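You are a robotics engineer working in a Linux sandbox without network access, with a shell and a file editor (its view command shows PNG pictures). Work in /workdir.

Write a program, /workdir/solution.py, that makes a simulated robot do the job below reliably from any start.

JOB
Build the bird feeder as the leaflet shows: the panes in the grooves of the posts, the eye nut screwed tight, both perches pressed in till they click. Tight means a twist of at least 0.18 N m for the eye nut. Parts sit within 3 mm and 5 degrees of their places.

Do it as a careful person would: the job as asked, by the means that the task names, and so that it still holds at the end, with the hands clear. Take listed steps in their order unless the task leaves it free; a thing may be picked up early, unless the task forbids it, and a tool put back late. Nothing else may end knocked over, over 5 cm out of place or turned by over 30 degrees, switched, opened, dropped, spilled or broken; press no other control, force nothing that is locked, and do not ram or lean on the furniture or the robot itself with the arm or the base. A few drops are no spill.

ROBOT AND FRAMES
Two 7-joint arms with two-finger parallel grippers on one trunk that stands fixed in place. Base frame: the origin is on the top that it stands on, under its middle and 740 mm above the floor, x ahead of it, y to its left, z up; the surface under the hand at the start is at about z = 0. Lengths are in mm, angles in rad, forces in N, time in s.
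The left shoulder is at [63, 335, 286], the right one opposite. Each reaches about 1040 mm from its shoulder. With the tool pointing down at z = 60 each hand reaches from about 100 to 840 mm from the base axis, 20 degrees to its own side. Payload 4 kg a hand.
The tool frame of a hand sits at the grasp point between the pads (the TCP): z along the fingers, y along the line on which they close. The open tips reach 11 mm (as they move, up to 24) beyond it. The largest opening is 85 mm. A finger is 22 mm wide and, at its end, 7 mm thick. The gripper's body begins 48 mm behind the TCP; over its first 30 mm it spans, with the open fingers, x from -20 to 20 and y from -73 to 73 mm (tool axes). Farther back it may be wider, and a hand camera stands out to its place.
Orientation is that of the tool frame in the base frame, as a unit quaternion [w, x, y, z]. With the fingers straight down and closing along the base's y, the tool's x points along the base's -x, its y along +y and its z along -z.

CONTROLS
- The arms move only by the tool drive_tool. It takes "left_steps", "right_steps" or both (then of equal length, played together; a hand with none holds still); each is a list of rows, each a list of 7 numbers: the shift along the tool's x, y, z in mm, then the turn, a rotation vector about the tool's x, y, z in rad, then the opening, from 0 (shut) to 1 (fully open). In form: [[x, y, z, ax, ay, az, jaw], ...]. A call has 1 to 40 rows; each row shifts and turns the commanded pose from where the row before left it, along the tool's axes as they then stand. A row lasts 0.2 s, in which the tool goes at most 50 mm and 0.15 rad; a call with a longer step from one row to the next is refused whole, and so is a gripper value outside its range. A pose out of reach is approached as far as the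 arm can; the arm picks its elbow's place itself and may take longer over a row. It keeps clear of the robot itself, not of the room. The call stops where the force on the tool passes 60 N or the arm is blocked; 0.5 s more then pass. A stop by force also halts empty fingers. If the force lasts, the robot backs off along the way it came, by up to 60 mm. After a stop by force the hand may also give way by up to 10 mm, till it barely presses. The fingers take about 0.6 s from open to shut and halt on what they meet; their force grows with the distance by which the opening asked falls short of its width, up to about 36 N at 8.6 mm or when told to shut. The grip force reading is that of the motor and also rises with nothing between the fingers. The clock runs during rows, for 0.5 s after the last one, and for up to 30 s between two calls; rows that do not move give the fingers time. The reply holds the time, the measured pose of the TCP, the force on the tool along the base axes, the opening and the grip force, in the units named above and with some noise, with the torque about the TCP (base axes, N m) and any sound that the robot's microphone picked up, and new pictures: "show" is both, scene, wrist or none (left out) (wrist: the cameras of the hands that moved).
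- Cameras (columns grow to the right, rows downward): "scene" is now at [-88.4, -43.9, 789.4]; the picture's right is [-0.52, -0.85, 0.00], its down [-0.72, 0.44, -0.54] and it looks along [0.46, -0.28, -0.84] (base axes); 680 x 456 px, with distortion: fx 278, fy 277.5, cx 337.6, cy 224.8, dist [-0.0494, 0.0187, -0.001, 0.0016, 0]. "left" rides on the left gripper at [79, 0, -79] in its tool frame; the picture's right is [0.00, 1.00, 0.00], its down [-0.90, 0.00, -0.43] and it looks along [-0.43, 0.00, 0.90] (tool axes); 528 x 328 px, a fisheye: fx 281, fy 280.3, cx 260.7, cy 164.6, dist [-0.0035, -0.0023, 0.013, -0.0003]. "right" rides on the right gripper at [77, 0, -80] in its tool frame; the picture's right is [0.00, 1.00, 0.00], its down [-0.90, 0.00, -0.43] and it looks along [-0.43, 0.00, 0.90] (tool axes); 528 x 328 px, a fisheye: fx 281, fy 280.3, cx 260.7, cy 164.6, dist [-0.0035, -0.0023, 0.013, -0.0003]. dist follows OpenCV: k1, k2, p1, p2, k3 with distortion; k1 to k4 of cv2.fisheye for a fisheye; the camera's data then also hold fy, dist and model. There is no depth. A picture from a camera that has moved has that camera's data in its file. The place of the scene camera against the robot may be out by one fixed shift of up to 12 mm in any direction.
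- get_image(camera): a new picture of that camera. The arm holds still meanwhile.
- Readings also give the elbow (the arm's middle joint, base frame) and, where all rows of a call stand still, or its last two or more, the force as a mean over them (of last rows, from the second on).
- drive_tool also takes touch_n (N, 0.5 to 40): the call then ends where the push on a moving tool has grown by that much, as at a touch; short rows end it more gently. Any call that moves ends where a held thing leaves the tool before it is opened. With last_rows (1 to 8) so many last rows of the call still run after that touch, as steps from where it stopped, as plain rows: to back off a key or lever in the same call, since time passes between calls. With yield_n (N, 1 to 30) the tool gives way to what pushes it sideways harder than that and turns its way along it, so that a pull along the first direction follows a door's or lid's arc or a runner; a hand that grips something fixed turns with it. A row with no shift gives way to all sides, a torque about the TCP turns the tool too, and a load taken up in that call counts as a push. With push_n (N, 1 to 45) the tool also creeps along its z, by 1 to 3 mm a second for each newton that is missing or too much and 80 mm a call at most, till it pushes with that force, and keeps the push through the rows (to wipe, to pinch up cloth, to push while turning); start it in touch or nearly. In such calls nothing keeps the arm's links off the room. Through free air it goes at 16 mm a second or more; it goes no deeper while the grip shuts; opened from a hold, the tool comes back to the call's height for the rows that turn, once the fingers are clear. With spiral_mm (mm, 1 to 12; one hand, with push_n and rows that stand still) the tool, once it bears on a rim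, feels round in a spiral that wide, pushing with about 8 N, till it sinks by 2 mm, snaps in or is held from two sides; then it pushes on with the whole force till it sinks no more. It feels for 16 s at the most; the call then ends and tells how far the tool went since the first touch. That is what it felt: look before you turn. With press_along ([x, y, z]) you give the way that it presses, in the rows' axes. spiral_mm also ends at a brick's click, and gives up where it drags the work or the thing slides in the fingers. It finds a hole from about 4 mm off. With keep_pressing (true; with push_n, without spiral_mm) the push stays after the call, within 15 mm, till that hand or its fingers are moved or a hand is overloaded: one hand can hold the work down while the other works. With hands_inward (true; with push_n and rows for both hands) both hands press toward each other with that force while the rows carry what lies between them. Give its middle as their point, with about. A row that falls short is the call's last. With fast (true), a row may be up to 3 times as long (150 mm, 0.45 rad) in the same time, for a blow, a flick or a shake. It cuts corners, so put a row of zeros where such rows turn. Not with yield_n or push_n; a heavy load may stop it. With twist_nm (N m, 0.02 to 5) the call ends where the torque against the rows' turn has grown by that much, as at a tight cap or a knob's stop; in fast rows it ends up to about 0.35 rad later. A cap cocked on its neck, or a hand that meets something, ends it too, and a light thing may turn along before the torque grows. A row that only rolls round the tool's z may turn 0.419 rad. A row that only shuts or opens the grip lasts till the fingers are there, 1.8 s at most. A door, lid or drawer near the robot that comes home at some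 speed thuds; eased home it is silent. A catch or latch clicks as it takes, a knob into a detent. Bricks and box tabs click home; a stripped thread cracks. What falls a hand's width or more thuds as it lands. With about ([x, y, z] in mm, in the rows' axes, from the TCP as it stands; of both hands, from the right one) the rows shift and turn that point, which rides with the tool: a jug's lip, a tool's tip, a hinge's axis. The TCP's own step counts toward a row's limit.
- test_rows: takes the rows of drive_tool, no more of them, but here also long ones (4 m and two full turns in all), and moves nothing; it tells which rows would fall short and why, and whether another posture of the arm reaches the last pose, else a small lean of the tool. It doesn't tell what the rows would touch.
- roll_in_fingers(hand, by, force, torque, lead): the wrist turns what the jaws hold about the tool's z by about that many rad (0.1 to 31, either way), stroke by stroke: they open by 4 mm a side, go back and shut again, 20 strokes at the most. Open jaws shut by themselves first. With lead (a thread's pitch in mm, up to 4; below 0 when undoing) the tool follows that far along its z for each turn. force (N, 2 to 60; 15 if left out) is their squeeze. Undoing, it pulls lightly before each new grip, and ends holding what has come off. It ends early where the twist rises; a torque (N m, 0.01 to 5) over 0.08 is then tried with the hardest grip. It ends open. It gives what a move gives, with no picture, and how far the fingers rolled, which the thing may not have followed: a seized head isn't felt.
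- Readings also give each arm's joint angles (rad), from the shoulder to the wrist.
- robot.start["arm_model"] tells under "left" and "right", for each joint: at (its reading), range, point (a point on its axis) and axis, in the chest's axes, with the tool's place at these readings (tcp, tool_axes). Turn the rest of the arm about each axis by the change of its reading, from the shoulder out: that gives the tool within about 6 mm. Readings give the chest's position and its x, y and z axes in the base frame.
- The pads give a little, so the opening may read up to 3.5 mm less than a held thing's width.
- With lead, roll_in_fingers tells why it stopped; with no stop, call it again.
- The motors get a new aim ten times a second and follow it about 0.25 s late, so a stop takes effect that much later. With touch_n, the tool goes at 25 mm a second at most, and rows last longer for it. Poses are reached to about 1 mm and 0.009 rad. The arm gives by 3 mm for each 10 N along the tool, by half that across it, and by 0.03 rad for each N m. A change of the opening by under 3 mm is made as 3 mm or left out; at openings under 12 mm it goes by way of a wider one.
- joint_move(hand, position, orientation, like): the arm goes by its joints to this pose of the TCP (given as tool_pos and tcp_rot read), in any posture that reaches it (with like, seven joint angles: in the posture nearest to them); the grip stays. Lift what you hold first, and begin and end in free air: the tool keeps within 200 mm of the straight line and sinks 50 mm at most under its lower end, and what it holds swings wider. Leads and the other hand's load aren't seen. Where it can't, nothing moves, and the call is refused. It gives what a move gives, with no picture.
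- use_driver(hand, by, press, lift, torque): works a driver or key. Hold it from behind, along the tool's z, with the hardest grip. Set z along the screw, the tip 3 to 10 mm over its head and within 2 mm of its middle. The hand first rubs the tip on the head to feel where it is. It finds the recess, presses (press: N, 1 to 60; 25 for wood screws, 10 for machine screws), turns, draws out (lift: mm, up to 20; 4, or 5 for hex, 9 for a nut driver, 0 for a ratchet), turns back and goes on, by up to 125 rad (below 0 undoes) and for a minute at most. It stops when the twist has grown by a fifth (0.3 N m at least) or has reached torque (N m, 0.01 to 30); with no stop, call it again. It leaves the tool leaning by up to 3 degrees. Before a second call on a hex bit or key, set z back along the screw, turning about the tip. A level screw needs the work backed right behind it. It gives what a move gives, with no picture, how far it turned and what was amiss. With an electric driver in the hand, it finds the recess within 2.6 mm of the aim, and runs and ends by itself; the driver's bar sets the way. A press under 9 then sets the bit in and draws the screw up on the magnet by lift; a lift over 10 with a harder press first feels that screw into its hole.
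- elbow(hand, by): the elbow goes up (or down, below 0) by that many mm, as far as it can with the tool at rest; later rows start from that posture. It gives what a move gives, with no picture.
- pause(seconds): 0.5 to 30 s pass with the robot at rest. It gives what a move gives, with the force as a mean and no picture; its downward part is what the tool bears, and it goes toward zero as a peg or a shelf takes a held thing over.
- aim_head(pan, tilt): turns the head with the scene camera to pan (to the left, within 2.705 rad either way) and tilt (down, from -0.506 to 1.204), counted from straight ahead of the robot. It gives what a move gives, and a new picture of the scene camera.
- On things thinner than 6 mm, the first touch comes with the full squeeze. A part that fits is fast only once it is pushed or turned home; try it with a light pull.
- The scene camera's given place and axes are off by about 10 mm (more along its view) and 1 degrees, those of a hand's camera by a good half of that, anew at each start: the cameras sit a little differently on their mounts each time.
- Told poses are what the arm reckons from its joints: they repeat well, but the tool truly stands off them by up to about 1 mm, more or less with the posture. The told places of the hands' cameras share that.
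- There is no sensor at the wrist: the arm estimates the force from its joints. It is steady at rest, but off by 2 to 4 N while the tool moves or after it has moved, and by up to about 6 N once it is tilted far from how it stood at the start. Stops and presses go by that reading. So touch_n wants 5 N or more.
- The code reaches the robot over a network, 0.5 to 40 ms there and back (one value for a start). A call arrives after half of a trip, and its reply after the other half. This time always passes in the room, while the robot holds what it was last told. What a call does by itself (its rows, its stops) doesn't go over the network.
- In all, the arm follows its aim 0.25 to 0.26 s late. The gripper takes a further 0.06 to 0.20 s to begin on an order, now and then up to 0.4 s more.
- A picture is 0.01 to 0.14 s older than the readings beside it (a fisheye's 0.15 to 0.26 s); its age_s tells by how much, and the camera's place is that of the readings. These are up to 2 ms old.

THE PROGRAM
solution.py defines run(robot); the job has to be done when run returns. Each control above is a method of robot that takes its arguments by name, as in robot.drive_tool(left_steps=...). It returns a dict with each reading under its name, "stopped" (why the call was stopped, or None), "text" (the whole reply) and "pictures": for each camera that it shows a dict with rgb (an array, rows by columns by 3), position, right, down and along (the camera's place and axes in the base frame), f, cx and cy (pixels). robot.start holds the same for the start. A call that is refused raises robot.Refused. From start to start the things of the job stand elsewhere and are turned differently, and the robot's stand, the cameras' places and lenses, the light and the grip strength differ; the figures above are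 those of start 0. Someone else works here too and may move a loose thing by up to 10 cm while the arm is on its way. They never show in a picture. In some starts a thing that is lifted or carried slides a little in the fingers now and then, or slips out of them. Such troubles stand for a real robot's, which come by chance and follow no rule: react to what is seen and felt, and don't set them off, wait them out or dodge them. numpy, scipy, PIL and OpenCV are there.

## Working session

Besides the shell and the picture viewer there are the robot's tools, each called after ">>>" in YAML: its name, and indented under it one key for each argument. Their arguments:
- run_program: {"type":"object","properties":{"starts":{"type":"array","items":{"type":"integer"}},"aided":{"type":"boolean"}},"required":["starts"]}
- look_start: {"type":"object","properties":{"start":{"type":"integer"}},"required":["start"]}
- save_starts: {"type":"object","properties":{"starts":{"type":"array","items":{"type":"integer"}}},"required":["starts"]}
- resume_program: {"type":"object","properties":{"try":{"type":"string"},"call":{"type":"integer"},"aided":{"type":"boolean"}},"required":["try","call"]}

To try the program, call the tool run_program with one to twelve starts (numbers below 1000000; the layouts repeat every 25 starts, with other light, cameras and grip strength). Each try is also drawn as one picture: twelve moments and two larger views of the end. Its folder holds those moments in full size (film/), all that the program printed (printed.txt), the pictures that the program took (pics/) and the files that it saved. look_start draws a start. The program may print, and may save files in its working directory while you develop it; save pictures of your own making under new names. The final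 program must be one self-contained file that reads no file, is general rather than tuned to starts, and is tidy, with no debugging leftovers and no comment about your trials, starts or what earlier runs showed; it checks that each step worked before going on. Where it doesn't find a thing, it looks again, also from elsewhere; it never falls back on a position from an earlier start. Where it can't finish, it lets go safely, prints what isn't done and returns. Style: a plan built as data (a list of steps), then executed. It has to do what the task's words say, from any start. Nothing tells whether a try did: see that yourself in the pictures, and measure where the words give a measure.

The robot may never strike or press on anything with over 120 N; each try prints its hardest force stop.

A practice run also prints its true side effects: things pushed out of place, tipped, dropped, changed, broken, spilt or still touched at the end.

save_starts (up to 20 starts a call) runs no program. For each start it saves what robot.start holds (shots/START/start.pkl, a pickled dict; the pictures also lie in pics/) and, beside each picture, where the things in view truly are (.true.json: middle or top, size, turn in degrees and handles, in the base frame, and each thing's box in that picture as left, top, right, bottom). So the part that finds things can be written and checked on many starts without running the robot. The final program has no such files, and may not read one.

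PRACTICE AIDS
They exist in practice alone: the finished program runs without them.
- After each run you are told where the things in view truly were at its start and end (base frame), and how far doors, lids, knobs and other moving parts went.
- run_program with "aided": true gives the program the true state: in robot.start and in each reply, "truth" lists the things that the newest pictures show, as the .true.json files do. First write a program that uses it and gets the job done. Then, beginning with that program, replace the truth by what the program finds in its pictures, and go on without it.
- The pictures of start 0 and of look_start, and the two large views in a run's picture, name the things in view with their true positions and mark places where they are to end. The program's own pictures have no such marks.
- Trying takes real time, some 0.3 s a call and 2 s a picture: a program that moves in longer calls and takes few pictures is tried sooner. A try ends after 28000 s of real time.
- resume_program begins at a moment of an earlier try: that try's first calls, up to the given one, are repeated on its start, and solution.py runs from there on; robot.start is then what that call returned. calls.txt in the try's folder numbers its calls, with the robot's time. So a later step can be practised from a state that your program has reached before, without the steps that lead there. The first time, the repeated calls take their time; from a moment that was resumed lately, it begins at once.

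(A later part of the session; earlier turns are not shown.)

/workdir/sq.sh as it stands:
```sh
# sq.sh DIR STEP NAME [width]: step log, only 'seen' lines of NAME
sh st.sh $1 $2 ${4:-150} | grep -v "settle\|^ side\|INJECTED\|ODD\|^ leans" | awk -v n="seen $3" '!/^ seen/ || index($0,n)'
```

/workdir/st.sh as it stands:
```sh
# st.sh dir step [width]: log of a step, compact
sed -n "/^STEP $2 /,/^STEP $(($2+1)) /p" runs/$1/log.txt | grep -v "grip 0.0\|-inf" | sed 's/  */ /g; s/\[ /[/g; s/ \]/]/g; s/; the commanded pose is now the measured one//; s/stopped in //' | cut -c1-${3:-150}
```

```bash
cd /workdir; cat src/55_looking.py src/70_steps.py src/80_plan.py
```

```text
# ---------------------------------------------------------------- keeping track of the parts

FLAT = (4, 4, 0.7, 0.1, 0.1, 3)
VIEWPOINTS = ((0, 22), (35, 42), (-35, 12), (-20, 50), (20, 28), (-40, 36))     # so far round, and off the plumb line


def views_round(bench, spot, distance):
    """Pictures of a place from three sides, as far as the hand gets there, and with empty fingers out of the way.

    After each search in vain they are taken from elsewhere.
    """
    arm, views = bench.arm, []
    bench.park()
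    bearing, (slant, pitch) = heading(np.subtract(spot, arm.shoulder)), VIEWPOINTS[bench.vain % len(VIEWPOINTS)]
    for yaw in (60, 180, 300)[::1 if arm.posture(arm.pose)[6] < bearing + 180 else -1]:
        tools = [looking(np.array(spot), distance + farther, bearing + yaw + slant + aside, pitch + steeper)
                 for farther in (0, 50, 110) for steeper in (0, 12, -12) for aside in (0, 30, -30)]
        for tool in itertools.islice(filter(bench.fits, tools), 5):
            if bench.route(arm, tool, 14.0):
                bench.travel(tool)
                if bench.load is None and bench.room(tool, FULL_GAP, bench.fixtures(), 20.0) == 20:
                    arm.opening = FULL_GAP
                views.append(arm.picture())
                break
    if not views:
        raise Trouble("the hand cannot get where it would see enough")
    return views


def find_leaflet(bench, views):
    """Whether the pictures show the lower edge of the leaflet, whose pose is then mended."""
    pose, share = fit(LEAFLET_FOOT, bench.leaflet.pose, views, (15, 0, 0, 0, 0, 2), bench.things(bench.leaflet))
    note("leaflet", pose, share)
    if share >= SURE:
        bench.put(bench.leaflet, pose)
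    return share >= SURE


def look_over(bench, spot):
    """Pictures of a place from high up. Loose things that are not where they were count as lost."""
    bench.rise()
    if bench.load is None:
        bench.use(bench.right if spot[1] < 200 else bench.left)
    tall = bool(bench.built(POSTS)) and np.linalg.norm((bench.floor.middle - spot)[:2]) < 130
    views = views_round(bench, (*spot[:2], 70 * tall), 360 + bench.hang())
    if abs(spot[1] - bench.leaflet.middle[1]) < 200:
        find_leaflet(bench, views)
    for part in bench.parts:
        near = np.linalg.norm((part.middle - spot)[:2]) < 130
        if near and part.seat is None and part is not bench.load and not part.lost:
            part.lost = not confirm(bench, part, views)
    return views


def as_built(bench, part):
    """The kind to look for, and all the other things. The floor is one shape with what is built on it."""
    with_it = bench.built() if part is bench.floor else []
    shape = Shape().add(part.kind.shape, np.eye(4))
    for each in with_it:
        shape.add(each.kind.shape, each.seat)
    return replace(part.kind, shape=shape) if with_it else part.kind, bench.things(part, *with_it)


def trusted(pose, before, views):
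    """A fitted pose. One level view tells too little of how far off a thing is, so that stays as it was."""
    way = views[0].camera[:3, 2]
    return pose if len(views) > 1 or way[2] < -0.3 else shift(*way * (way @ (before - pose)[:3, 3])) @ pose


def confirm(bench, part, views, *trials, enough=SURE):
    """How surely the pictures show a part, whose pose is then mended; 0 if that is not enough.

    Each trial gives a slack, poses to start from and, if they are guessed, True. After a miss, all of them are made.
    """
    kind, others = as_built(bench, part)
    best = (None, 0.0)
    for slack, poses, *guessed in trials or [((3, 1, 1), [part.pose]) if kind.grips else ((4, 0.7, 0.1), [levelled(part.pose)])]:
        if best[1] < QUITE_SURE or part.misses:
            found = recognise(kind, poses, views, slack, others, any(guessed), margin=4.0 * (part.seat is not None))
            best = max(best, found, key=lambda each: each[1])
    pose, sure = best
    note("seen", part, pose, sure, views)
    if sure < enough:
        return 0.0
    bench.put(part, trusted(nearest_turn(kind, pose, part.pose), part.pose, views))
    return sure


def nearest_turn(kind, pose, like):
    """Of all the poses that come to the same as one, that which is most like another."""
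    pose = max((pose @ spin for spin in kind.turns), key=lambda each: np.trace(like[:3, :3].T @ each[:3, :3]))
    return pose @ twist(np.r_[0, 0, 0, untwist(inv(pose) @ like)[3:] * kind.round_about])


def holders(bench, kind, part):
    """The places in the rack that a part of this kind comes in, but for those that others take up."""
    places = {POSTS: [shift(x, y, RACK_TOP - TENON) for x, y in rack_holes()],
              PANES: [shift(x, y, BOARD_TOP) @ turn("z", 90) for x, y in pane_slots()]}.get(kind, [])
    taken = [nearest_turn(kind, other.pose, bench.rack.pose @ turn("z", 90))[:3, 3]
             for other in bench.loose(kind) if other is not part and not other.lost]
    return [place for place in places
            if all(np.linalg.norm((bench.rack.pose @ place)[:3, 3] - other) > 12 for other in taken)]


def free_seats(bench, kind):
    """Those farthest from the rack come first. The nearest is the easiest to get at, so it is saved for last."""
    taken = [nearest_seat(part)[:3, 3] for part in bench.built(kind)]
    seats = [seat for seat in kind.seats if not any(np.allclose(seat[:3, 3], other) for other in taken)]
    seats.sort(key=lambda seat: -(bench.floor.pose @ seat)[1, 3])
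    return [Target(bench.floor, seat, kind.entry, toll=0.3 * rank + 3 * (kind.slender and 0 < rank == len(seats) - 1))
            for rank, seat in enumerate(seats)]


def slot_of(bench, part):
    """Where in the rack's frame a pane stands, taken as upright, if it is in one of the slots."""
    for slot in holders(bench, PANES, part) * (part.kind is PANES):
        off = nearest_turn(PANES, inv(bench.rack.pose @ slot) @ part.pose, UPRIGHT)
        if np.all(np.abs(off[:3, 3]) < (25, 5, 5)) and off[2, 2] > 0.99:
            return slot @ shift(x=off[0, 3])
    return None


def at_feeder(bench, part):
    return np.all(np.abs(apply(inv(bench.floor.pose), part.middle)[:2]) < (150, 105))


def locate(bench, part, views, spot):
    """Whether the pictures of a place show a lost part: in a holder or a seat, standing elsewhere, or fallen.

    What is found faintly, in an unlikely place, at the feeder or after a miss has to bear a closer look.
    """
    (kind, others), last, new = as_built(bench, part), part.pose, part.home is None
    standing = (nearest_turn(kind, pose, last) for pose in guesses(kind, views, others, spot, 220, tumbled=False))
    if not kind.grips:
        return confirm(bench, part, views, ((4, 0.7, 0.1), [levelled(last)]), ((3, 0.3, 0.1), standing))
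    likely = [bench.rack.pose @ place @ turn("x", lean) for place in holders(bench, kind, part)
              for lean in ((-3, 3) if kind is PANES else (0,))]
    likely += [] if new else [last] + [target.pose for target in free_seats(bench, kind)]
    likely = [pose for pose in likely if np.linalg.norm(pose[:2, 3] - spot[:2]) < 220]
    likely = [((1.5, 1, 1), likely)] + [((3, 2, 0.5), standing, True)] * new

    def fallen(pictures, middle, radius):
        return (3, 3, 3), guesses(kind, pictures, others, middle, radius, tumbled=True), True

    for trials in (likely, [fallen(views, spot, 200)]):
        sure = confirm(bench, part, views, *trials, enough=FAINT)
        if sure >= QUITE_SURE and trials is likely and not (part.misses or at_feeder(bench, part)):
            return True
        if sure:
            close = views_round(bench, part.middle, 190 + bench.hang())
            if confirm(bench, part, close, ((2, 2, 2), [part.pose]), fallen(close, part.middle, 60)):
                return True
    part.pose, part.lost = last, True
    return False


def find_parts(bench, *kinds):
    """Looks for the lost parts of some kinds, or of all: first where they are likeliest, then all along the table.

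    Other lost parts are only sought in the pictures that this takes. One that stays hidden waits for the rest of its kind.
    """
    looks, tried = [], []

    def needed(part):
        return not kinds or part.kind in (FLOORS, *kinds)

    def look_at(spot):
        spot = np.clip(spot, (430, -700, 0), (620, 300, 0))
        if all(np.linalg.norm(spot - seen) > 50 for _, seen in looks):
            looks.append((look_over(bench, spot), spot))
        return min(looks, key=lambda look: np.linalg.norm(look[1] - spot))

    while lost := [part for part in bench.parts if part.lost and part not in tried]:
        part = max(lost, key=needed)
        tried.append(part)
        spots = [part.middle] + sorted((LEFT, MIDDLE, RIGHT), key=lambda spot: abs(spot[1] - part.middle[1]))
        searched = []
        for views, spot in map(look_at, spots) if needed(part) else list(looks):
            if views not in searched and locate(bench, part, views, spot):
                if part.home is None:
                    part.home = part.pose
                break
            searched.append(views)
    missing = [part for part in bench.parts if part.lost and needed(part)]
    bench.vain = (bench.vain + 1) * bool(missing)
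    for part in missing:
        if bench.vain < 4 or all(other.lost for other in bench.loose(part.kind)):
            raise Trouble(f"the {part.kind.name} is not to be seen")


def calibrate(bench):
    """Finds the floor, and from views of it all round, where the right hand's camera truly sits."""
    arm, floor, slack = bench.arm, bench.floor, (10, 10, 0.1, 0.05, 0.05, 4)
    bench.rise()
    views, poses = views_round(bench, (*floor.pose[:2, 3], 0), 360), []
    for view in views:
        rough = guesses(FLOORS, [view], bench.things(floor), floor.pose[:3, 3], 250, tumbled=False)
        pose, sure = recognise(FLOORS, rough, [view], (5, 8, 0.5), bench.things(floor))
        poses += [nearest_turn(FLOORS, pose, np.eye(4))] if sure >= SURE else []
    if poses:
        floor.pose = levelled(np.mean(poses, axis=0))
    if len(poses) < max(len(views), 2) or apart(FLOORS, poses[0], poses[-1]) > 45:
        bench.vain += 1
        raise Trouble("the floor is not clearly seen")
    bench.put(floor, fit_mount(FLOOR, floor.pose, views, slack, bench.things(floor), poses)[0])

    def beside_rod(yaw):
        return shift(*floor.pose[:3, 3]) @ turn("z", yaw) @ upright((45, 0, 125), 0)

    yaws = (50, 140, 230, 320)[::1 if arm.posture(arm.pose)[6] < 180 else -1]
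    bench.travel(raised(beside_rod(yaws[0]), 120))
    for last, yaw in zip((None, yaws[0]) + yaws[:-1], yaws[:1] + yaws):
        if last is not None:
            arm.follow([beside_rod(each) for each in np.linspace(last, yaw, 13)] if last != yaw
                       else arm.between(arm.aim, beside_rod(yaw)))
        views.append(arm.picture())
        if fit(FLOOR, floor.pose, views[-1:], (2, 2, 2, 0.5, 0.5, 1), bench.things(floor))[1] < 0.7:
            raise Trouble("the floor has moved")
    pose, share = fit_mount(FLOOR, floor.pose, views, slack, bench.things(floor), [floor.pose] * len(views))
    note("mount", arm.mount[:3], np.degrees(arm.mount[3:]), share)
    if share < 0.8:
        raise Trouble("the views of the floor do not agree")
    bench.put(floor, pose)
    if not find_leaflet(bench, views):
        bench.vain += 1
        raise Trouble("the leaflet is not to be seen")
    bench.leaflet.home = bench.leaflet.pose


def calibrate_left(bench):
    """Finds where the left hand's camera truly sits, from views of the plain board and the parts on it."""
    find_parts(bench)
    arm, board, shape = bench.use(bench.left), bench.board, Shape()
    parts = [part for part in bench.parts if part.kind in (BOARDS, CONES, ROOFS, NUTS, PERCHES)]
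    for part in parts:
        shape.add(part.kind.shape, inv(board.pose) @ part.pose)
    views, others = views_round(bench, board.middle, 230), bench.things(*parts)
    seen = [fit(shape, board.pose, [view], (9, 9, 9, 0.8, 0.8, 0.8), others)[0] for view in views]
    share = fit_mount(shape, board.pose, views, (1, 1, 0.5, 0.1, 0.1, 0.3), others, seen)[1]
    note("mount", len(views), arm.mount[:3], np.degrees(arm.mount[3:]), share)
    if share < 0.6:
        arm.mount[:] = 0
        for part in parts:
            part.lost = True
        raise Trouble("the views of the board do not agree")


def sight(bench, base):
    """New pictures of the floor or a board, whose pose is mended unless the load hides it. The left camera joins in
    if it is watching: it learns its own place from the feeder."""
    views = [bench.arm.picture()]
    kind, others = as_built(bench, base)
    shape, pose = kind.shape, base.pose
    if len(views[0].outline(shape, pose, others)[0]) >= 12:
        pose, share = fit(shape, levelled(pose), views, FLAT, others)
        note("seen", base, pose, share, views)
        if share < SURE:
            base.lost = True
            raise Trouble(f"the {kind.name} is not where it was")
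        pose = trusted(pose, base.pose, views)
        bench.put(base, pose)
    if bench.watching and base is bench.floor:
        view, others = bench.left.picture(), others + [(hand(bench.arm.gap), bench.arm.pose)]
        for slack in ((2, 2, 2, 0.3, 0.3, 0.3), (6, 6, 6, 0.6, 0.6, 0.6)):
            seen, share = fit(shape, pose, [view], slack, others, pivot=shift(*apply(pose, (0, 0, 70))))
            note("side", view.n, share, untwist(inv(pose) @ seen)[:3])
            if share >= 0.7:
                view.mount = untwist(inv(view.told) @ pose @ inv(seen) @ view.camera)
                return views + [view]
    return views


def gauge_posts(bench, views):
    """Mends how the posts lean in their sockets: nearly as they did, or hardly at all."""
    for post in bench.built(POSTS):
        others = bench.things(post) + [(hand(bench.arm.gap), bench.arm.pose)]
        starts = [blend(bench.floor.pose @ nearest_seat(post), post.pose, share) for share in (0.8, 0.0)]
        found = [fit(POST, start, views, (0.1, 0.1, 0.2, 1.2, 1.2, 0.7), others, start @ shift(z=TENON)) for start in starts]
        pose, share = max(found, key=lambda each: support(POST, each[0], views, others))
        bench.put(post, pose if share >= FAINT else starts[0])
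    note("leans", [lean_of(post) for post in bench.built(POSTS)])


def nearest_seat(part):
    """The seat that a built part is meant to have."""
    return min(part.kind.seats, key=lambda seat: np.linalg.norm(seat[:3, 3] - part.seat[:3, 3]))


def lean_of(post):
    """How far the top of a post stands off its place, along the floor's x and y."""
    return (apply(post.seat, (0, 0, POST_LENGTH)) - apply(nearest_seat(post), (0, 0, POST_LENGTH)))[:2]


def sight_from_above(bench, spot):
    """Looks down on a place at the feeder: from over the rod or, if that is out of reach, with the arm stretched out."""
    arm = bench.arm
    yaw, outward = arm.posture(arm.pose)[6], heading(spot - arm.shoulder) + 180
    tools = [shift(*spot[:2]) @ turn("z", yaw + more) @ upright((23, 0, height), 0)
             for height in (CLEAR_HEIGHT, CLEAR_HEIGHT + 40) for more in (0, 30, -30, 70, -70)]
    tools += [looking(spot, far, outward + more, pitch) for pitch in (0, -15, -30) for far in (230, 290) for more in (0, -35, 35)]
    bench.travel(next(filter(bench.fits, tools), tools[0]))
    return sight(bench, bench.floor)


# ---------------------------------------------------------------- the steps

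def draw_in(bench):
    """If the far notches or the space over the rod are hardly in reach, eases the floor nearer and squares it, by its rod."""
    find_parts(bench, FLOORS)
    floor = nearest_turn(FLOORS, bench.floor.pose, UPRIGHT)
    strain = max(bench.left.strain(floor @ hold((NOTCH_AT, 15, NOTCH_FLOOR + 40), 90, -55, 40)),
                 bench.right.strain(floor @ hold((0, 0, ROD_TOP + 190), 180)))
    goal = shift(np.clip(MIDDLE[0] - floor[0, 3], -35, 0)) @ floor @ turn("z", np.clip(-heading(floor[:3, 0]), 0, 18))
    note("strain", strain, floor, goal)
    if strain < 0.94 or any(FLOOR.gap(shape, inv(goal) @ pose, 3.0) < 3 for shape, pose in bench.things(bench.floor)):
        return
    arm, grip = bench.use(bench.right), Grip(hold((0, 0, ROD_TOP - 8), 180), 2 * ROD_RADIUS, 30)
    arm.opening = grip.opening
    bench.travel(backed_off(floor @ grip.pose))
    sight(bench, bench.floor)
    tool = nearest_turn(FLOORS, bench.floor.pose, floor) @ grip.pose
    bench.floor.lost = True
    try:
        arm.move(tool, step=8.0)
        arm.grip(0)
        if holds(arm, grip):
            arm.move(raised(tool, 4), raised(goal @ grip.pose, 4), goal @ grip.pose, step=3.0)
    finally:
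        arm.grip(grip.opening)
        arm.move(backed_off(arm.aim), step=12.0)
    find_parts(bench, FLOORS)
    if apart(FLOORS, goal, bench.floor.pose) > 20:
        raise Trouble("the floor has not come along")


def straighten(bench):
    """Pushes leaning posts upright with the side of the shut fingers."""
    arm = bench.use(bench.right)
    for _ in range(3):
        pushes = [(post, axis, lean) for post in bench.built(POSTS)
                  for axis, lean in enumerate(lean_of(post)) if abs(lean) > 1.4]
        for post, axis, lean in pushes:
            way = -np.sign(lean) * bench.floor.pose[:3, axis]
            top = apply(bench.floor.pose @ nearest_seat(post), (0, 0, POST_LENGTH + fingertip(0) - 9))
            aside = bench.floor.pose[:3, 1 - axis] * lean_of(post)[1 - axis]
            ends = [upright(top + aside - way * (POST_HALF + 10.7), heading(way) + yaw) for yaw in (0, 180)]
            end = min(ends, key=arm.strain)
            start = shift(*(-way * (abs(lean) + 5))) @ end
            if min(bench.room(tool, 0, bench.fixtures(post), 2.0) for tool in (start, end)) > 1:
                arm.grip(0)
                bench.travel(start)
                note("push", axis, lean, arm.move(end, step=1.5, touch_n=10), arm.force)
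                arm.move(start, raised(start, 20), step=10.0)
        if not pushes:
            return
        gauge_posts(bench, sight_from_above(bench, bench.floor.middle))


def install(bench, kind, count):
    """Sees to it that so many parts of a kind are in their seats."""
    for _ in range(7):
        if bench.load and bench.floor.lost and not bench.load.kind.slender:
            put_back(bench)
        find_parts(bench, kind, RACKS if kind.slender else BOARDS)
        if bench.unchecked:
            inspect(bench)
        for part in bench.loose(kind):
            if part is not bench.load and not part.lost and is_seated(bench, part):
                part.seat = inv(bench.floor.pose) @ part.pose
        if len(bench.built(kind)) >= count:
            return
        if bench.load is None:
            if kind in (PANES, ROOFS):
                straighten(bench)
            take(bench, kind)
        place(bench)
    raise Trouble(f"the {kind.name} is not in yet")


def turn_nut(bench, nut):
    """Screws the nut down in half turns and, once it drags, in small steps. Returns the twist that it took last,
    which is what the reading falls by as the fingers open."""
    arm, grip, axis = bench.arm, NUTS.grips[0], bench.floor.pose[:2, 3]
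    yaw, drags, twists = STROKE_END + (heading(nut.pose[:3, 0]) - STROKE_END) % 180, False, [0.0]
    arm.opening = grip.opening
    bench.travel(upright((*axis, EYE_LEVEL + 30), yaw))
    while twists[-1] < 1.8 * TIGHT and min(twists[-3:]) < 1.25 * TIGHT:
        yaw += 180 * (yaw < STROKE_END + (-20 if drags else 10))
        tool = upright((*axis, EYE_LEVEL), yaw)
        arm.move(tool, step=6.0)
        arm.move(tool)
        arm.grip(0)
        if not holds(arm, grip) or len(twists) > 45:
            raise Trouble("the eye nut does not get tight")
        stopped = screw(arm, 11, 19) if drags else screw(arm, yaw - STROKE_END, 13, twist_nm=0.25)
        held, yaw = arm.moment[2], arm.posture(arm.pose)[6]
        note("stroke", bool(stopped), yaw, held, arm.pose[:3, 3] - tool[:3, 3], arm.force, arm.gap)
        bench.put(nut, shift(*axis, ROOF_TOP + 1) @ turn("z", yaw))
        arm.grip(grip.opening)
        twists.append(held - arm.moment[2])
        note("twist", twists[-1])
        drags = bool(stopped) or twists[-1] > 0.07
    return twists[-1]


def tighten(bench):
    install(bench, NUTS, 1)
    arm = bench.use(bench.right)
    nut = bench.unchecked = bench.built(NUTS)[0]
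    try:
        twist_taken = turn_nut(bench, nut)
    finally:
        arm.grip(NUTS.grips[0].opening)
        arm.move(raised(arm.aim, 35), step=12.0)
    inspect(bench)
    if nut.seat[2, 3] > ROOF_TOP + 2.5:
        raise Trouble("the eye nut binds before it is down")
    print(f"The eye nut took a twist of {twist_taken:.2f} N m.")


def fingertips_on(bench, perch):
    """Picks a hand, and a pose in which its shut fingertips bear on a perch near its middle."""
    obstacles, best = bench.fixtures(perch), (-np.inf, None)
    for _ in map(bench.use, (bench.left, bench.right)):
        for roll, spin, lean, x in itertools.product((0, 15, -15, 30, -30), spins(2), (0, 30, -30, 42, -42, 55, -55),
                                                     (0, 15, -15, 30, -30)):
            tips = hold((x, 0, PERCH_RADIUS), lean=lean, reach=reach_for(0, 0, lean))
            tool, toll = bench.floor.pose @ nearest_seat(perch) @ spin @ turn("x", roll) @ tips, 0.15 * abs(roll)
            merit = suitability(bench, tool, Grip(tips, 0, 0), obstacles, 10.0, best[0] + toll) - toll
            best = (merit, tool) if merit > best[0] else best
        note("press", bench.arm.side, *best)
        if best[1] is not None:
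            return best[1]
    raise Trouble("the fingertips do not get at the perch")


def click_in(bench, count):
    """Presses the perch that lies loose in its notches, harder and harder till it snaps."""
    install(bench, PERCHES, count)
    for perch in bench.built(PERCHES):
        if not perch.fast and not bench.snapped:
            tool, arm = fingertips_on(bench, perch), bench.arm
            arm.grip(0)
            bench.travel(raised(tool, 10))
            bench.unchecked = perch
            arm.move(raised(tool, -5), step=1.5, touch_n=6)
            note("touch", (arm.pose - tool)[:3, 3], arm.force)
            at_rest = arm.force
            for force in (15, 25, 35, 45):
                if not bench.snapped and arm.error(tool) < 5:
                    drift = (arm.pose - tool)[:3, 3] - 0.3 * (arm.force - at_rest)
                    arm.move(shift(*-drift[:2]) @ arm.aim)
                    arm.press(force)
                    note("pressed", force, (arm.pose - tool)[:3, 3], arm.force)
            arm.lift(12)
            if not bench.snapped:
                raise Trouble("the perch did not click")
        perch.fast = True
    if bench.unchecked:
        inspect(bench)


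def withdraw(bench):
    for arm in (bench.other(bench.arm), bench.arm):
        bench.use(arm)
        bench.park()


def empty_hand(bench):
    """Puts the load back or, failing that, down on whatever is under it."""
    arm = bench.arm
    if bench.load:
        try:
            put_back(bench)
        except Trouble:
            arm.move(raised(arm.aim, -arm.aim[2, 3]), step=5.0, touch_n=6)
            arm.grip(bench.grip.opening)
            bench.load = None


# ---------------------------------------------------------------- the plan

PLAN = [
    ("move the left hand aside", Bench.park),
    ("find the floor", calibrate),
    ("find the other parts", find_parts),
    ("learn where the left hand's camera sits", calibrate_left),
    ("bring the floor within easy reach", draw_in),
    ("set the seed cone over the rod", install, CONES, 1),
    *((f"set post {count} in its socket", install, POSTS, count) for count in (1, 2, 3, 4)),
    *((f"slide pane {count} into its grooves", install, PANES, count) for count in (1, 2, 3, 4)),
    ("set the roof on", install, ROOFS, 1),
    ("start the eye nut on the rod", install, NUTS, 1),
    ("screw the eye nut tight", tighten),
    ("lay perch 1 in its notches", install, PERCHES, 1),
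    ("press perch 1 in", click_in, 1),
    ("lay perch 2 in its notches", install, PERCHES, 2),
    ("press perch 2 in", click_in, 2),
]
PATIENCE = 10       # with the troubles of one step


def carry_out(bench, title, action, *arguments):
    patience = PATIENCE
    while patience > 0:
        try:
            action(bench, *arguments)
            return True
        except Trouble as trouble:
            print(f"{title}: {trouble}")
            patience -= trouble.weight
            if isinstance(trouble, Dropped) and bench.load:
                bench.things()
                bench.load.lost, bench.load, bench.arm.opening = True, None, bench.grip.opening
    return False


def run(robot):
    bench = Bench(robot)
    undone = list(PLAN)
    while undone and carry_out(bench, *undone[0]):
        undone.pop(0)
    carry_out(bench, "set down what the hand holds", empty_hand)
    carry_out(bench, "take the hands away", withdraw)
    print("Not done: " + "; ".join(title for title, *_ in undone) if undone else "The bird feeder is built.")
```

```bash
cd /workdir; sh sq.sh 055_start176 13 pane 170 | head -150
```

```text
STEP 13 slide pane 4 into its grooves after call 380 t 806.3 cpu 91
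 drag [1.13 -19.97 -0.04] [568.87 -694.41 28.8] [-180. -25. -120.]
 elbow 9.35 5.41 [593.4 -440. 169.1] [173.7 6.2 14.6] [592.79 -439.54 169.17] [173.5 6.4 14.4]
 elbow 29.01 4.77 [580.1 -573.7 106.] [164.2 -7.8 -55.5] [579.6 -574.4 105.3] [164.3 -7.9 -55.6]
 [388 t876] touch [569.3, -694.0, 29.3] f [-1.2, -0.2, 1.5] m [0.11, -0.15, 0.21] row 15 (right hand)
 bears 7.0 [0.63 0.21 0.3] [-3. 1.2 7.1]
 dragged [4.03 -18.49 0.] [-0.4 3.3 6.5]
!! slide pane 4 into its grooves: no grip fits the pane
 seen pane v[111, 112, 113] 0.69 moved [-3.68 -0.61 -1.31] [-0.5 -0.4 0.1] -> [619.87 -689.9 1.31] [89.6 0.2 -89.1]
 seen pane v[114, 115, 116] 1.00 moved [23.4 0.38 -0.25] [0.1 0.5 0.3] -> [620.48 -713.3 1.6] [89.7 -0.1 -88.6]
 drag [1.13 -19.97 -0.04] [570.5 -714.1 28.77] [-180. -25. -90.]
 [408 t950] touch [571.1, -714.7, 29.1] f [0.2, 0.2, -0.9] m [-0.14, 0.16, 0.16] row 16 (right hand)
 bears 6.8 [1. -1. 0.03] [-2.8 2.4 7.7]
 dragged [3.7 -19.5 0.03] [-0.3 5.2 5.9]
!! slide pane 4 into its grooves: no grip fits the pane
 seen pane v[117, 118, 119] 0.59 moved [-0.23 -0.52 -1.02] [-0.3 0.2 0.1] -> [621.49 -713.05 1.08] [89.5 -0.2 -88.4]
 seen pane v[120, 121, 122] 1.00 moved [19.94 0.47 0.05] [0.5 -0.1 -0.3] -> [622. -732.98 1.63] [90. 0.1 -88.5]
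 drag [1.13 -19.97 -0.04] [572.01 -733.86 28.56] [-180. -25. -90.]
 [429 t1026] touch [572.8, -733.9, 29.3] f [0.0, 0.6, -1.0] m [-0.07, 0.07, 0.15] row 16 (right hand)
 bears 5.9 [1.69 -0.84 0.14] [-2.2 1.9 6.5]
 dragged [4.19 -20.04 0.04] [-1.1 3.1 7.2]
!! slide pane 4 into its grooves: no grip fits the pane
 seen pane v[123, 124, 125] 0.62 moved [0.02 -0.36 -1.44] [-0.3 -0.2 0.1] -> [623.44 -732.96 1.27] [89.7 -0. -88.7]
 elbow 10.12 6.18 [572.2 -732.5 92.4] [179.7 -3.5 -38.1] [572.07 -732.84 92.96] [179.9 -3.5 -38.2]
 elbow 17.07 5.8 [573.6 -733.8 93.3] [180. -1.4 -106.] [573.9 -733.6 93.4] [180. -1.6 -105.7]
 seen pane v[126, 127, 128] 1.00 moved [19.8 0.59 -0.06] [0.4 0.1 0.3] -> [623.95 -752.76 1.86] [90. -0.3 -88.6]
 drag [1.13 -19.97 -0.04] [573.97 -753.54 28.76] [-180. -25. -90.]
 [452 t1104] touch [573.5, -752.3, 28.9] f [0.0, 1.5, 0.3] m [-0.14, 0.08, 0.15] row 16 (right hand)
 bears 6.2 [0.43 0.84 0.14] [-2.3 3.2 6.2]
 dragged [2.53 -18.16 0.14] [0. 3.5 5.1]
!! slide pane 4 into its grooves: no grip fits the pane
 seen pane v[129, 130, 131] 0.61 moved [-0.79 -0.31 -1.12] [-0.2 0.2 0.1] -> [625.06 -751.94 1.55] [89.9 -0.3 -88.4]
 seen pane v[132, 133, 134] 1.00 moved [20.08 0.33 0.04] [0.2 -0.1 0.1] -> [625.56 -772.02 2.] [90.1 -0.4 -88.5]
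 drag [1.13 -19.97 -0.04] [575.58 -772.92 28.85] [-180. -25. -90.]
 [473 t1179] touch [576.2, -773.1, 29.2] f [-1.2, 0.5, -0.5] m [-0.14, 0.1, 0.19] row 16 (right hand)
 bears 5.5 [1.52 -0.58 -0.15] [-4. 1.9 6.5]
 dragged [3.82 -19.08 -0.15] [-0.6 4. 5.8]
!! slide pane 4 into its grooves: no grip fits the pane
 seen pane v[135, 136, 137] 0.59 moved [0.83 -0.7 -1.22] [-0.2 0.4 -0.1] -> [626.81 -772.82 1.32] [89.9 -0.3 -88.1]
 seen pane v[138, 139, 140] 0.62 moved [2.56 -0.03 0.16] [-0.2 -0.2 -0.2] -> [626.73 -775.39 1.3] [89.7 -0.1 -88.2]
 drag [1.13 -19.97 -0.04] [576.76 -776.5 28.45] [-180. -25. -90.]
 [494 t1254] touch [576.7, -776.7, 29.2] f [-1.3, 1.6, -0.7] m [-0.24, 0.07, 0.26] row 16 (right hand)
 bears 5.1 [0.64 -0.8 0.15] [-2.5 1.4 5.4]
 dragged [3.04 -18.8 0.55] [-1. 4.1 4.4]
!! slide pane 4 into its grooves: no grip fits the pane
 seen pane v[141, 142, 143] 0.46 moved [-0.22 -0.11 -2.58] [-0. 0.4 -0.1] -> [629.3 -775.09 1.18] [89.7 -0.1 -87.8]
 seen pane v[144, 145, 146] 0.45 moved [2.46 0.05 0.23] [0.3 -0.3 0.] -> [629.16 -777.56 1.23] [90. -0.1 -88.1]
 seen pane: none
 seen pane v[147, 148, 149] 0.40 moved [-199.83 6.55 89.74] [-85.4 -0.9 -0.6] -> [530.92 -578.39 7.77] [-4.4 0.3 90.8]
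 seen pane v[147, 148, 149] 0.45 moved [-292.12 80.02 174.88] [51.5 -6.3 -5.1] -> [443.32 -488.57 81.4] [-141.1 -6.9 88.4]
 seen pane v[150, 151, 152] 0.44 moved [12.63 53.7 19.37] [34.7 5.9 0.3] -> [382. -499.38 -1.38] [4. -1.4 90.2]
 leaflet [351.37 -260. 0.] [-0. 0. -0.5] 1.0
 seen pane v[153, 154, 155] 0.06 moved [-508.91 29.72 -40.78] [-90. 0.6 0.1] -> [651.99 -265.4 29.64] [0.2 -0.2 92.2]
 seen pane v[153, 154, 155] 0.54 moved [-341. 13.28 -0.6] [-71.1 3.6 -11.7] -> [616.92 -434.5 13.77] [-18. -10.7 88.]
 seen pane v[156, 157, 158] 0.60 moved [25.85 6.49 31.74] [-5.7 72.2 2.2] -> [612.16 -465.74 40.59] [63.2 72.6 -27.9]
 grip 3.0 right 1.03 8 [597.32 -557.01 94.16] [-162.7 25.9 -82.3] [653.62 -307.82 127.64] [180. -55.1 93.2] 36
 seen pane v[159] 0.14 moved [-1.38 -4.85 -0.05] [-2.5 0.7 -1.] -> [617.2 -465.88 40.57] [-62. -73.1 148.3]
 seen pane v[160] 0.42 moved [-1.66 -6.37 -0.56] [-0.6 0.1 -0.5] -> [618.76 -465.41 40.63] [-62.7 -73. 150.9]
 seen pane v[161] 0.25 moved [0.79 3. 0.1] [-0.2 0.1 0.1] -> [609.06 -465.72 40.56] [-63.1 -72.4 151.8]
!! slide pane 4 into its grooves: the pane is not where it was seen
 seen pane v[162, 163, 164] 0.44 moved [-0.24 0.43 0.51] [0.1 0.1 -0.1] -> [611.79 -466.27 40.32] [-62.6 -72.6 151.6]
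 seen pane v[165, 166, 167] 0.59 moved [-0.89 -0.62 0.16] [-0.2 0.5 0.5] -> [612.61 -466.56 39.66] [-62.1 -72. 150.9]
 grip 3.0 right 1.03 8 [597.14 -557.25 94.02] [-162.4 25.3 -82.3] [653.62 -307.82 127.64] [180. -55.1 93.2] 36
 seen pane v[168] 0.14 moved [-1.5 -5.25 -0.64] [-3. 1. -0.6] -> [618.1 -466.16 39.57] [-61.5 -72. 147.2]
 seen pane v[169] 0.47 moved [-0.81 -2.81 -0.53] [1.4 -0.3 -0.1] -> [615.55 -466.15 39.58] [-61.4 -72.2 151.6]
 seen pane v[170] 0.26 moved [1.52 5.14 -0.25] [-0.7 0.3 0.2] -> [607.26 -466.08 39.66] [-62.3 -71.6 150.4]
!! slide pane 4 into its grooves: the pane is not where it was seen
 seen pane v[171, 172, 173] 0.50 moved [0.2 2.02 0.57] [0.4 -0.1 1.8] -> [610.59 -467.09 39.38] [-64.3 -70.5 153.6]
 seen pane v[174, 175, 176] 0.56 moved [0.97 -1.58 0.13] [-0.5 1.3 -1.1] -> [611.8 -467.06 40.79] [-60.1 -70.8 148.7]
 grip 3.0 right 1.71 5 [597.63 -565.39 88.59] [155.1 -47.4 108.9] [653.07 -297.97 134.88] [-180. 30.1 -86.8] 30
 elbow 66.92 6.11 [610.5 -515.5 138.2] [180. -3.3 -138.8] [610.24 -515.34 138.2] [180. -3.5 -138.8]
 elbow 25.95 4.88 [595.1 -577.1 144.8] [-152.3 -26. 27.4] [595.08 -577.14 144.37] [-152.2 -26. 27.2]
 seen pane v[177] 0.84 moved [-0.69 0.53 -2.7] [0.1 0.2 0.9] -> [612.24 -464.28 41.15] [61.9 70.2 -29.5]
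 gripped 0.0 [0.52 0.56 -0.57]
!! slide pane 4 into its grooves: the fingers missed the pane
 seen pane v[178, 179, 180] 0.47 moved [-0.06 -1.68 0.78] [-0.2 -0.2 0.8] -> [610.58 -465.04 40.83] [62.3 69.4 -28.9]
 seen pane v[181, 182, 183] 0.57 moved [13.7 0.49 32.02] [0.2 5.7 -2.3] -> [611.82 -598.67 40.18] [104. -73.7 165.4]
 grip 3.0 right 1.03 8 [600.36 -593.85 80.58] [-161.7 29.7 -80.7] [653.62 -307.82 127.64] [180. -55.1 93.2] 36
 seen pane v[184] 0.44 moved [-0.59 -3.43 -2.52] [0.8 -0.4 -0.] -> [617.3 -496.44 33.59] [-76.6 -73.8 166.8]
 seen pane v[185] 0.34 moved [0.39 1.48 -0.14] [-0.7 0.3 0.1] -> [612.26 -498.75 33.35] [-75.9 -73.5 164.6]
 seen pane v[186] 0.39 moved [-1.07 -3.45 0.13] [-1.6 0.6 -0.3] -> [617.4 -499.12 33.32] [-75.4 -73.8 163.1]
!! slide pane 4 into its grooves: the pane is not where it was seen
 seen pane v[187, 188, 189] 0.51 moved [0.3 1.76 0.5] [-0. -0.1 1.4] -> [612.01 -499.39 33.23] [-77.3 -72.3 166.8]
 seen pane v[190, 191, 192] 0.40 moved [-10.37 -15.95 127.73] [-80.6 41.6 12.9] -> [627.74 -627.52 36.59] [87.3 50.5 -93.8]
 seen pane: none
 seen pane v[193, 194, 195] 0.42 moved [0.42 1.41 -0.43] [0.5 -0.1 0.2] -> [612.33 -498.46 33.38] [-76.1 -73.5 166.1]
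 seen pane v[196, 197, 198] 0.45 moved [0.16 -1.13 1.65] [-0.5 0.2 0.5] -> [613.35 -500.08 33.96] [-76.5 -73. 166.]
 seen pane v[193, 194, 195] 0.45 moved [67.65 208.83 -30.42] [-0.1 -7.6 -36.4] -> [391.68 -565.24 32.45] [80. 69.4 169.7]
 seen pane v[199, 200, 201] 0.42 moved [61.16 28.91 52.08] [13.9 -86.3 13.3] -> [381.57 -520.16 2.79] [2.9 -0.8 90.1]
 leaflet [351.28 -260. 0.] [-0. 0. -0.5] 1.0
 seen pane v[202, 203, 204] 0.06 moved [2.84 -34.77 -233.9] [15.3 84.7 -9.8] -> [651.08 -265.41 29.74] [0.4 -0.2 93.]
 seen pane v[202, 203, 204] 0.60 moved [153.82 -16.59 -215.67] [-49.5 -74.6 24.5] -> [588.11 -282.07 71.4] [-2.6 5.1 39.6]
 seen pane v[205, 206, 207] 1.00 moved [19.18 25.93 65.62] [0.7 -3.5 -54.1] -> [557.55 -275.37 6.25] [0.5 2.3 93.9]
!! slide pane 4 into its grooves: no grip fits the pane
 leaflet [351.21 -260. 0.] [-0. 0. -0.5] 1.0
 seen pane v[208, 209, 210] 0.38 moved [177.9 42.24 6.07] [-0.7 -2. 3.6] -> [526.25 -452.38 7.77] [1.1 0.4 90.3]
 seen pane v[208, 209, 210] 0.64 moved [145.04 -27.83 26.22] [12.2 66.5 14.9] -> [595.7 -415. 85.64] [139.7 63. 52.]
 seen pane v[211, 212, 213] 0.55 moved [3.14 -4.15 -1.44] [0.4 -0.7 -0.9] -> [598.66 -414.84 90.16] [-141.6 -63. -125.3]
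 leaflet [351.4 -260. 0.] [-0. 0. -0.5] 1.0
 seen pane v[214, 215, 216] 0.19 moved [0.49 -0.85 0.] [0.1 0.1 2.6] -> [559.06 -271.67 106.17] [179.7 -2.5 -88.7]
 seen pane v[214, 215, 216] 0.58 moved [7.35 -32.34 -71.41] [2.2 -2.8 53.7] -> [596.05 -274.72 77.64] [-2.3 -1.5 40.3]
 seen pane v[217, 218, 219] 0.66 moved [19.83 30.04 31.28] [-2.4 1.4 -53.3] -> [558.29 -265.61 44.55] [0.1 1.1 93.6]
 drag [-19.97 -1.09 -0.01] [560.33 -261.17 169.9] [155. 0. -30.]
!! slide pane 4 into its grooves: the right hand did not get where it was sent
!! GAVE UP at 13 slide pane 4 into its grooves
STEP 14 set the roof on after call 680 t 1738.3 cpu 545
```

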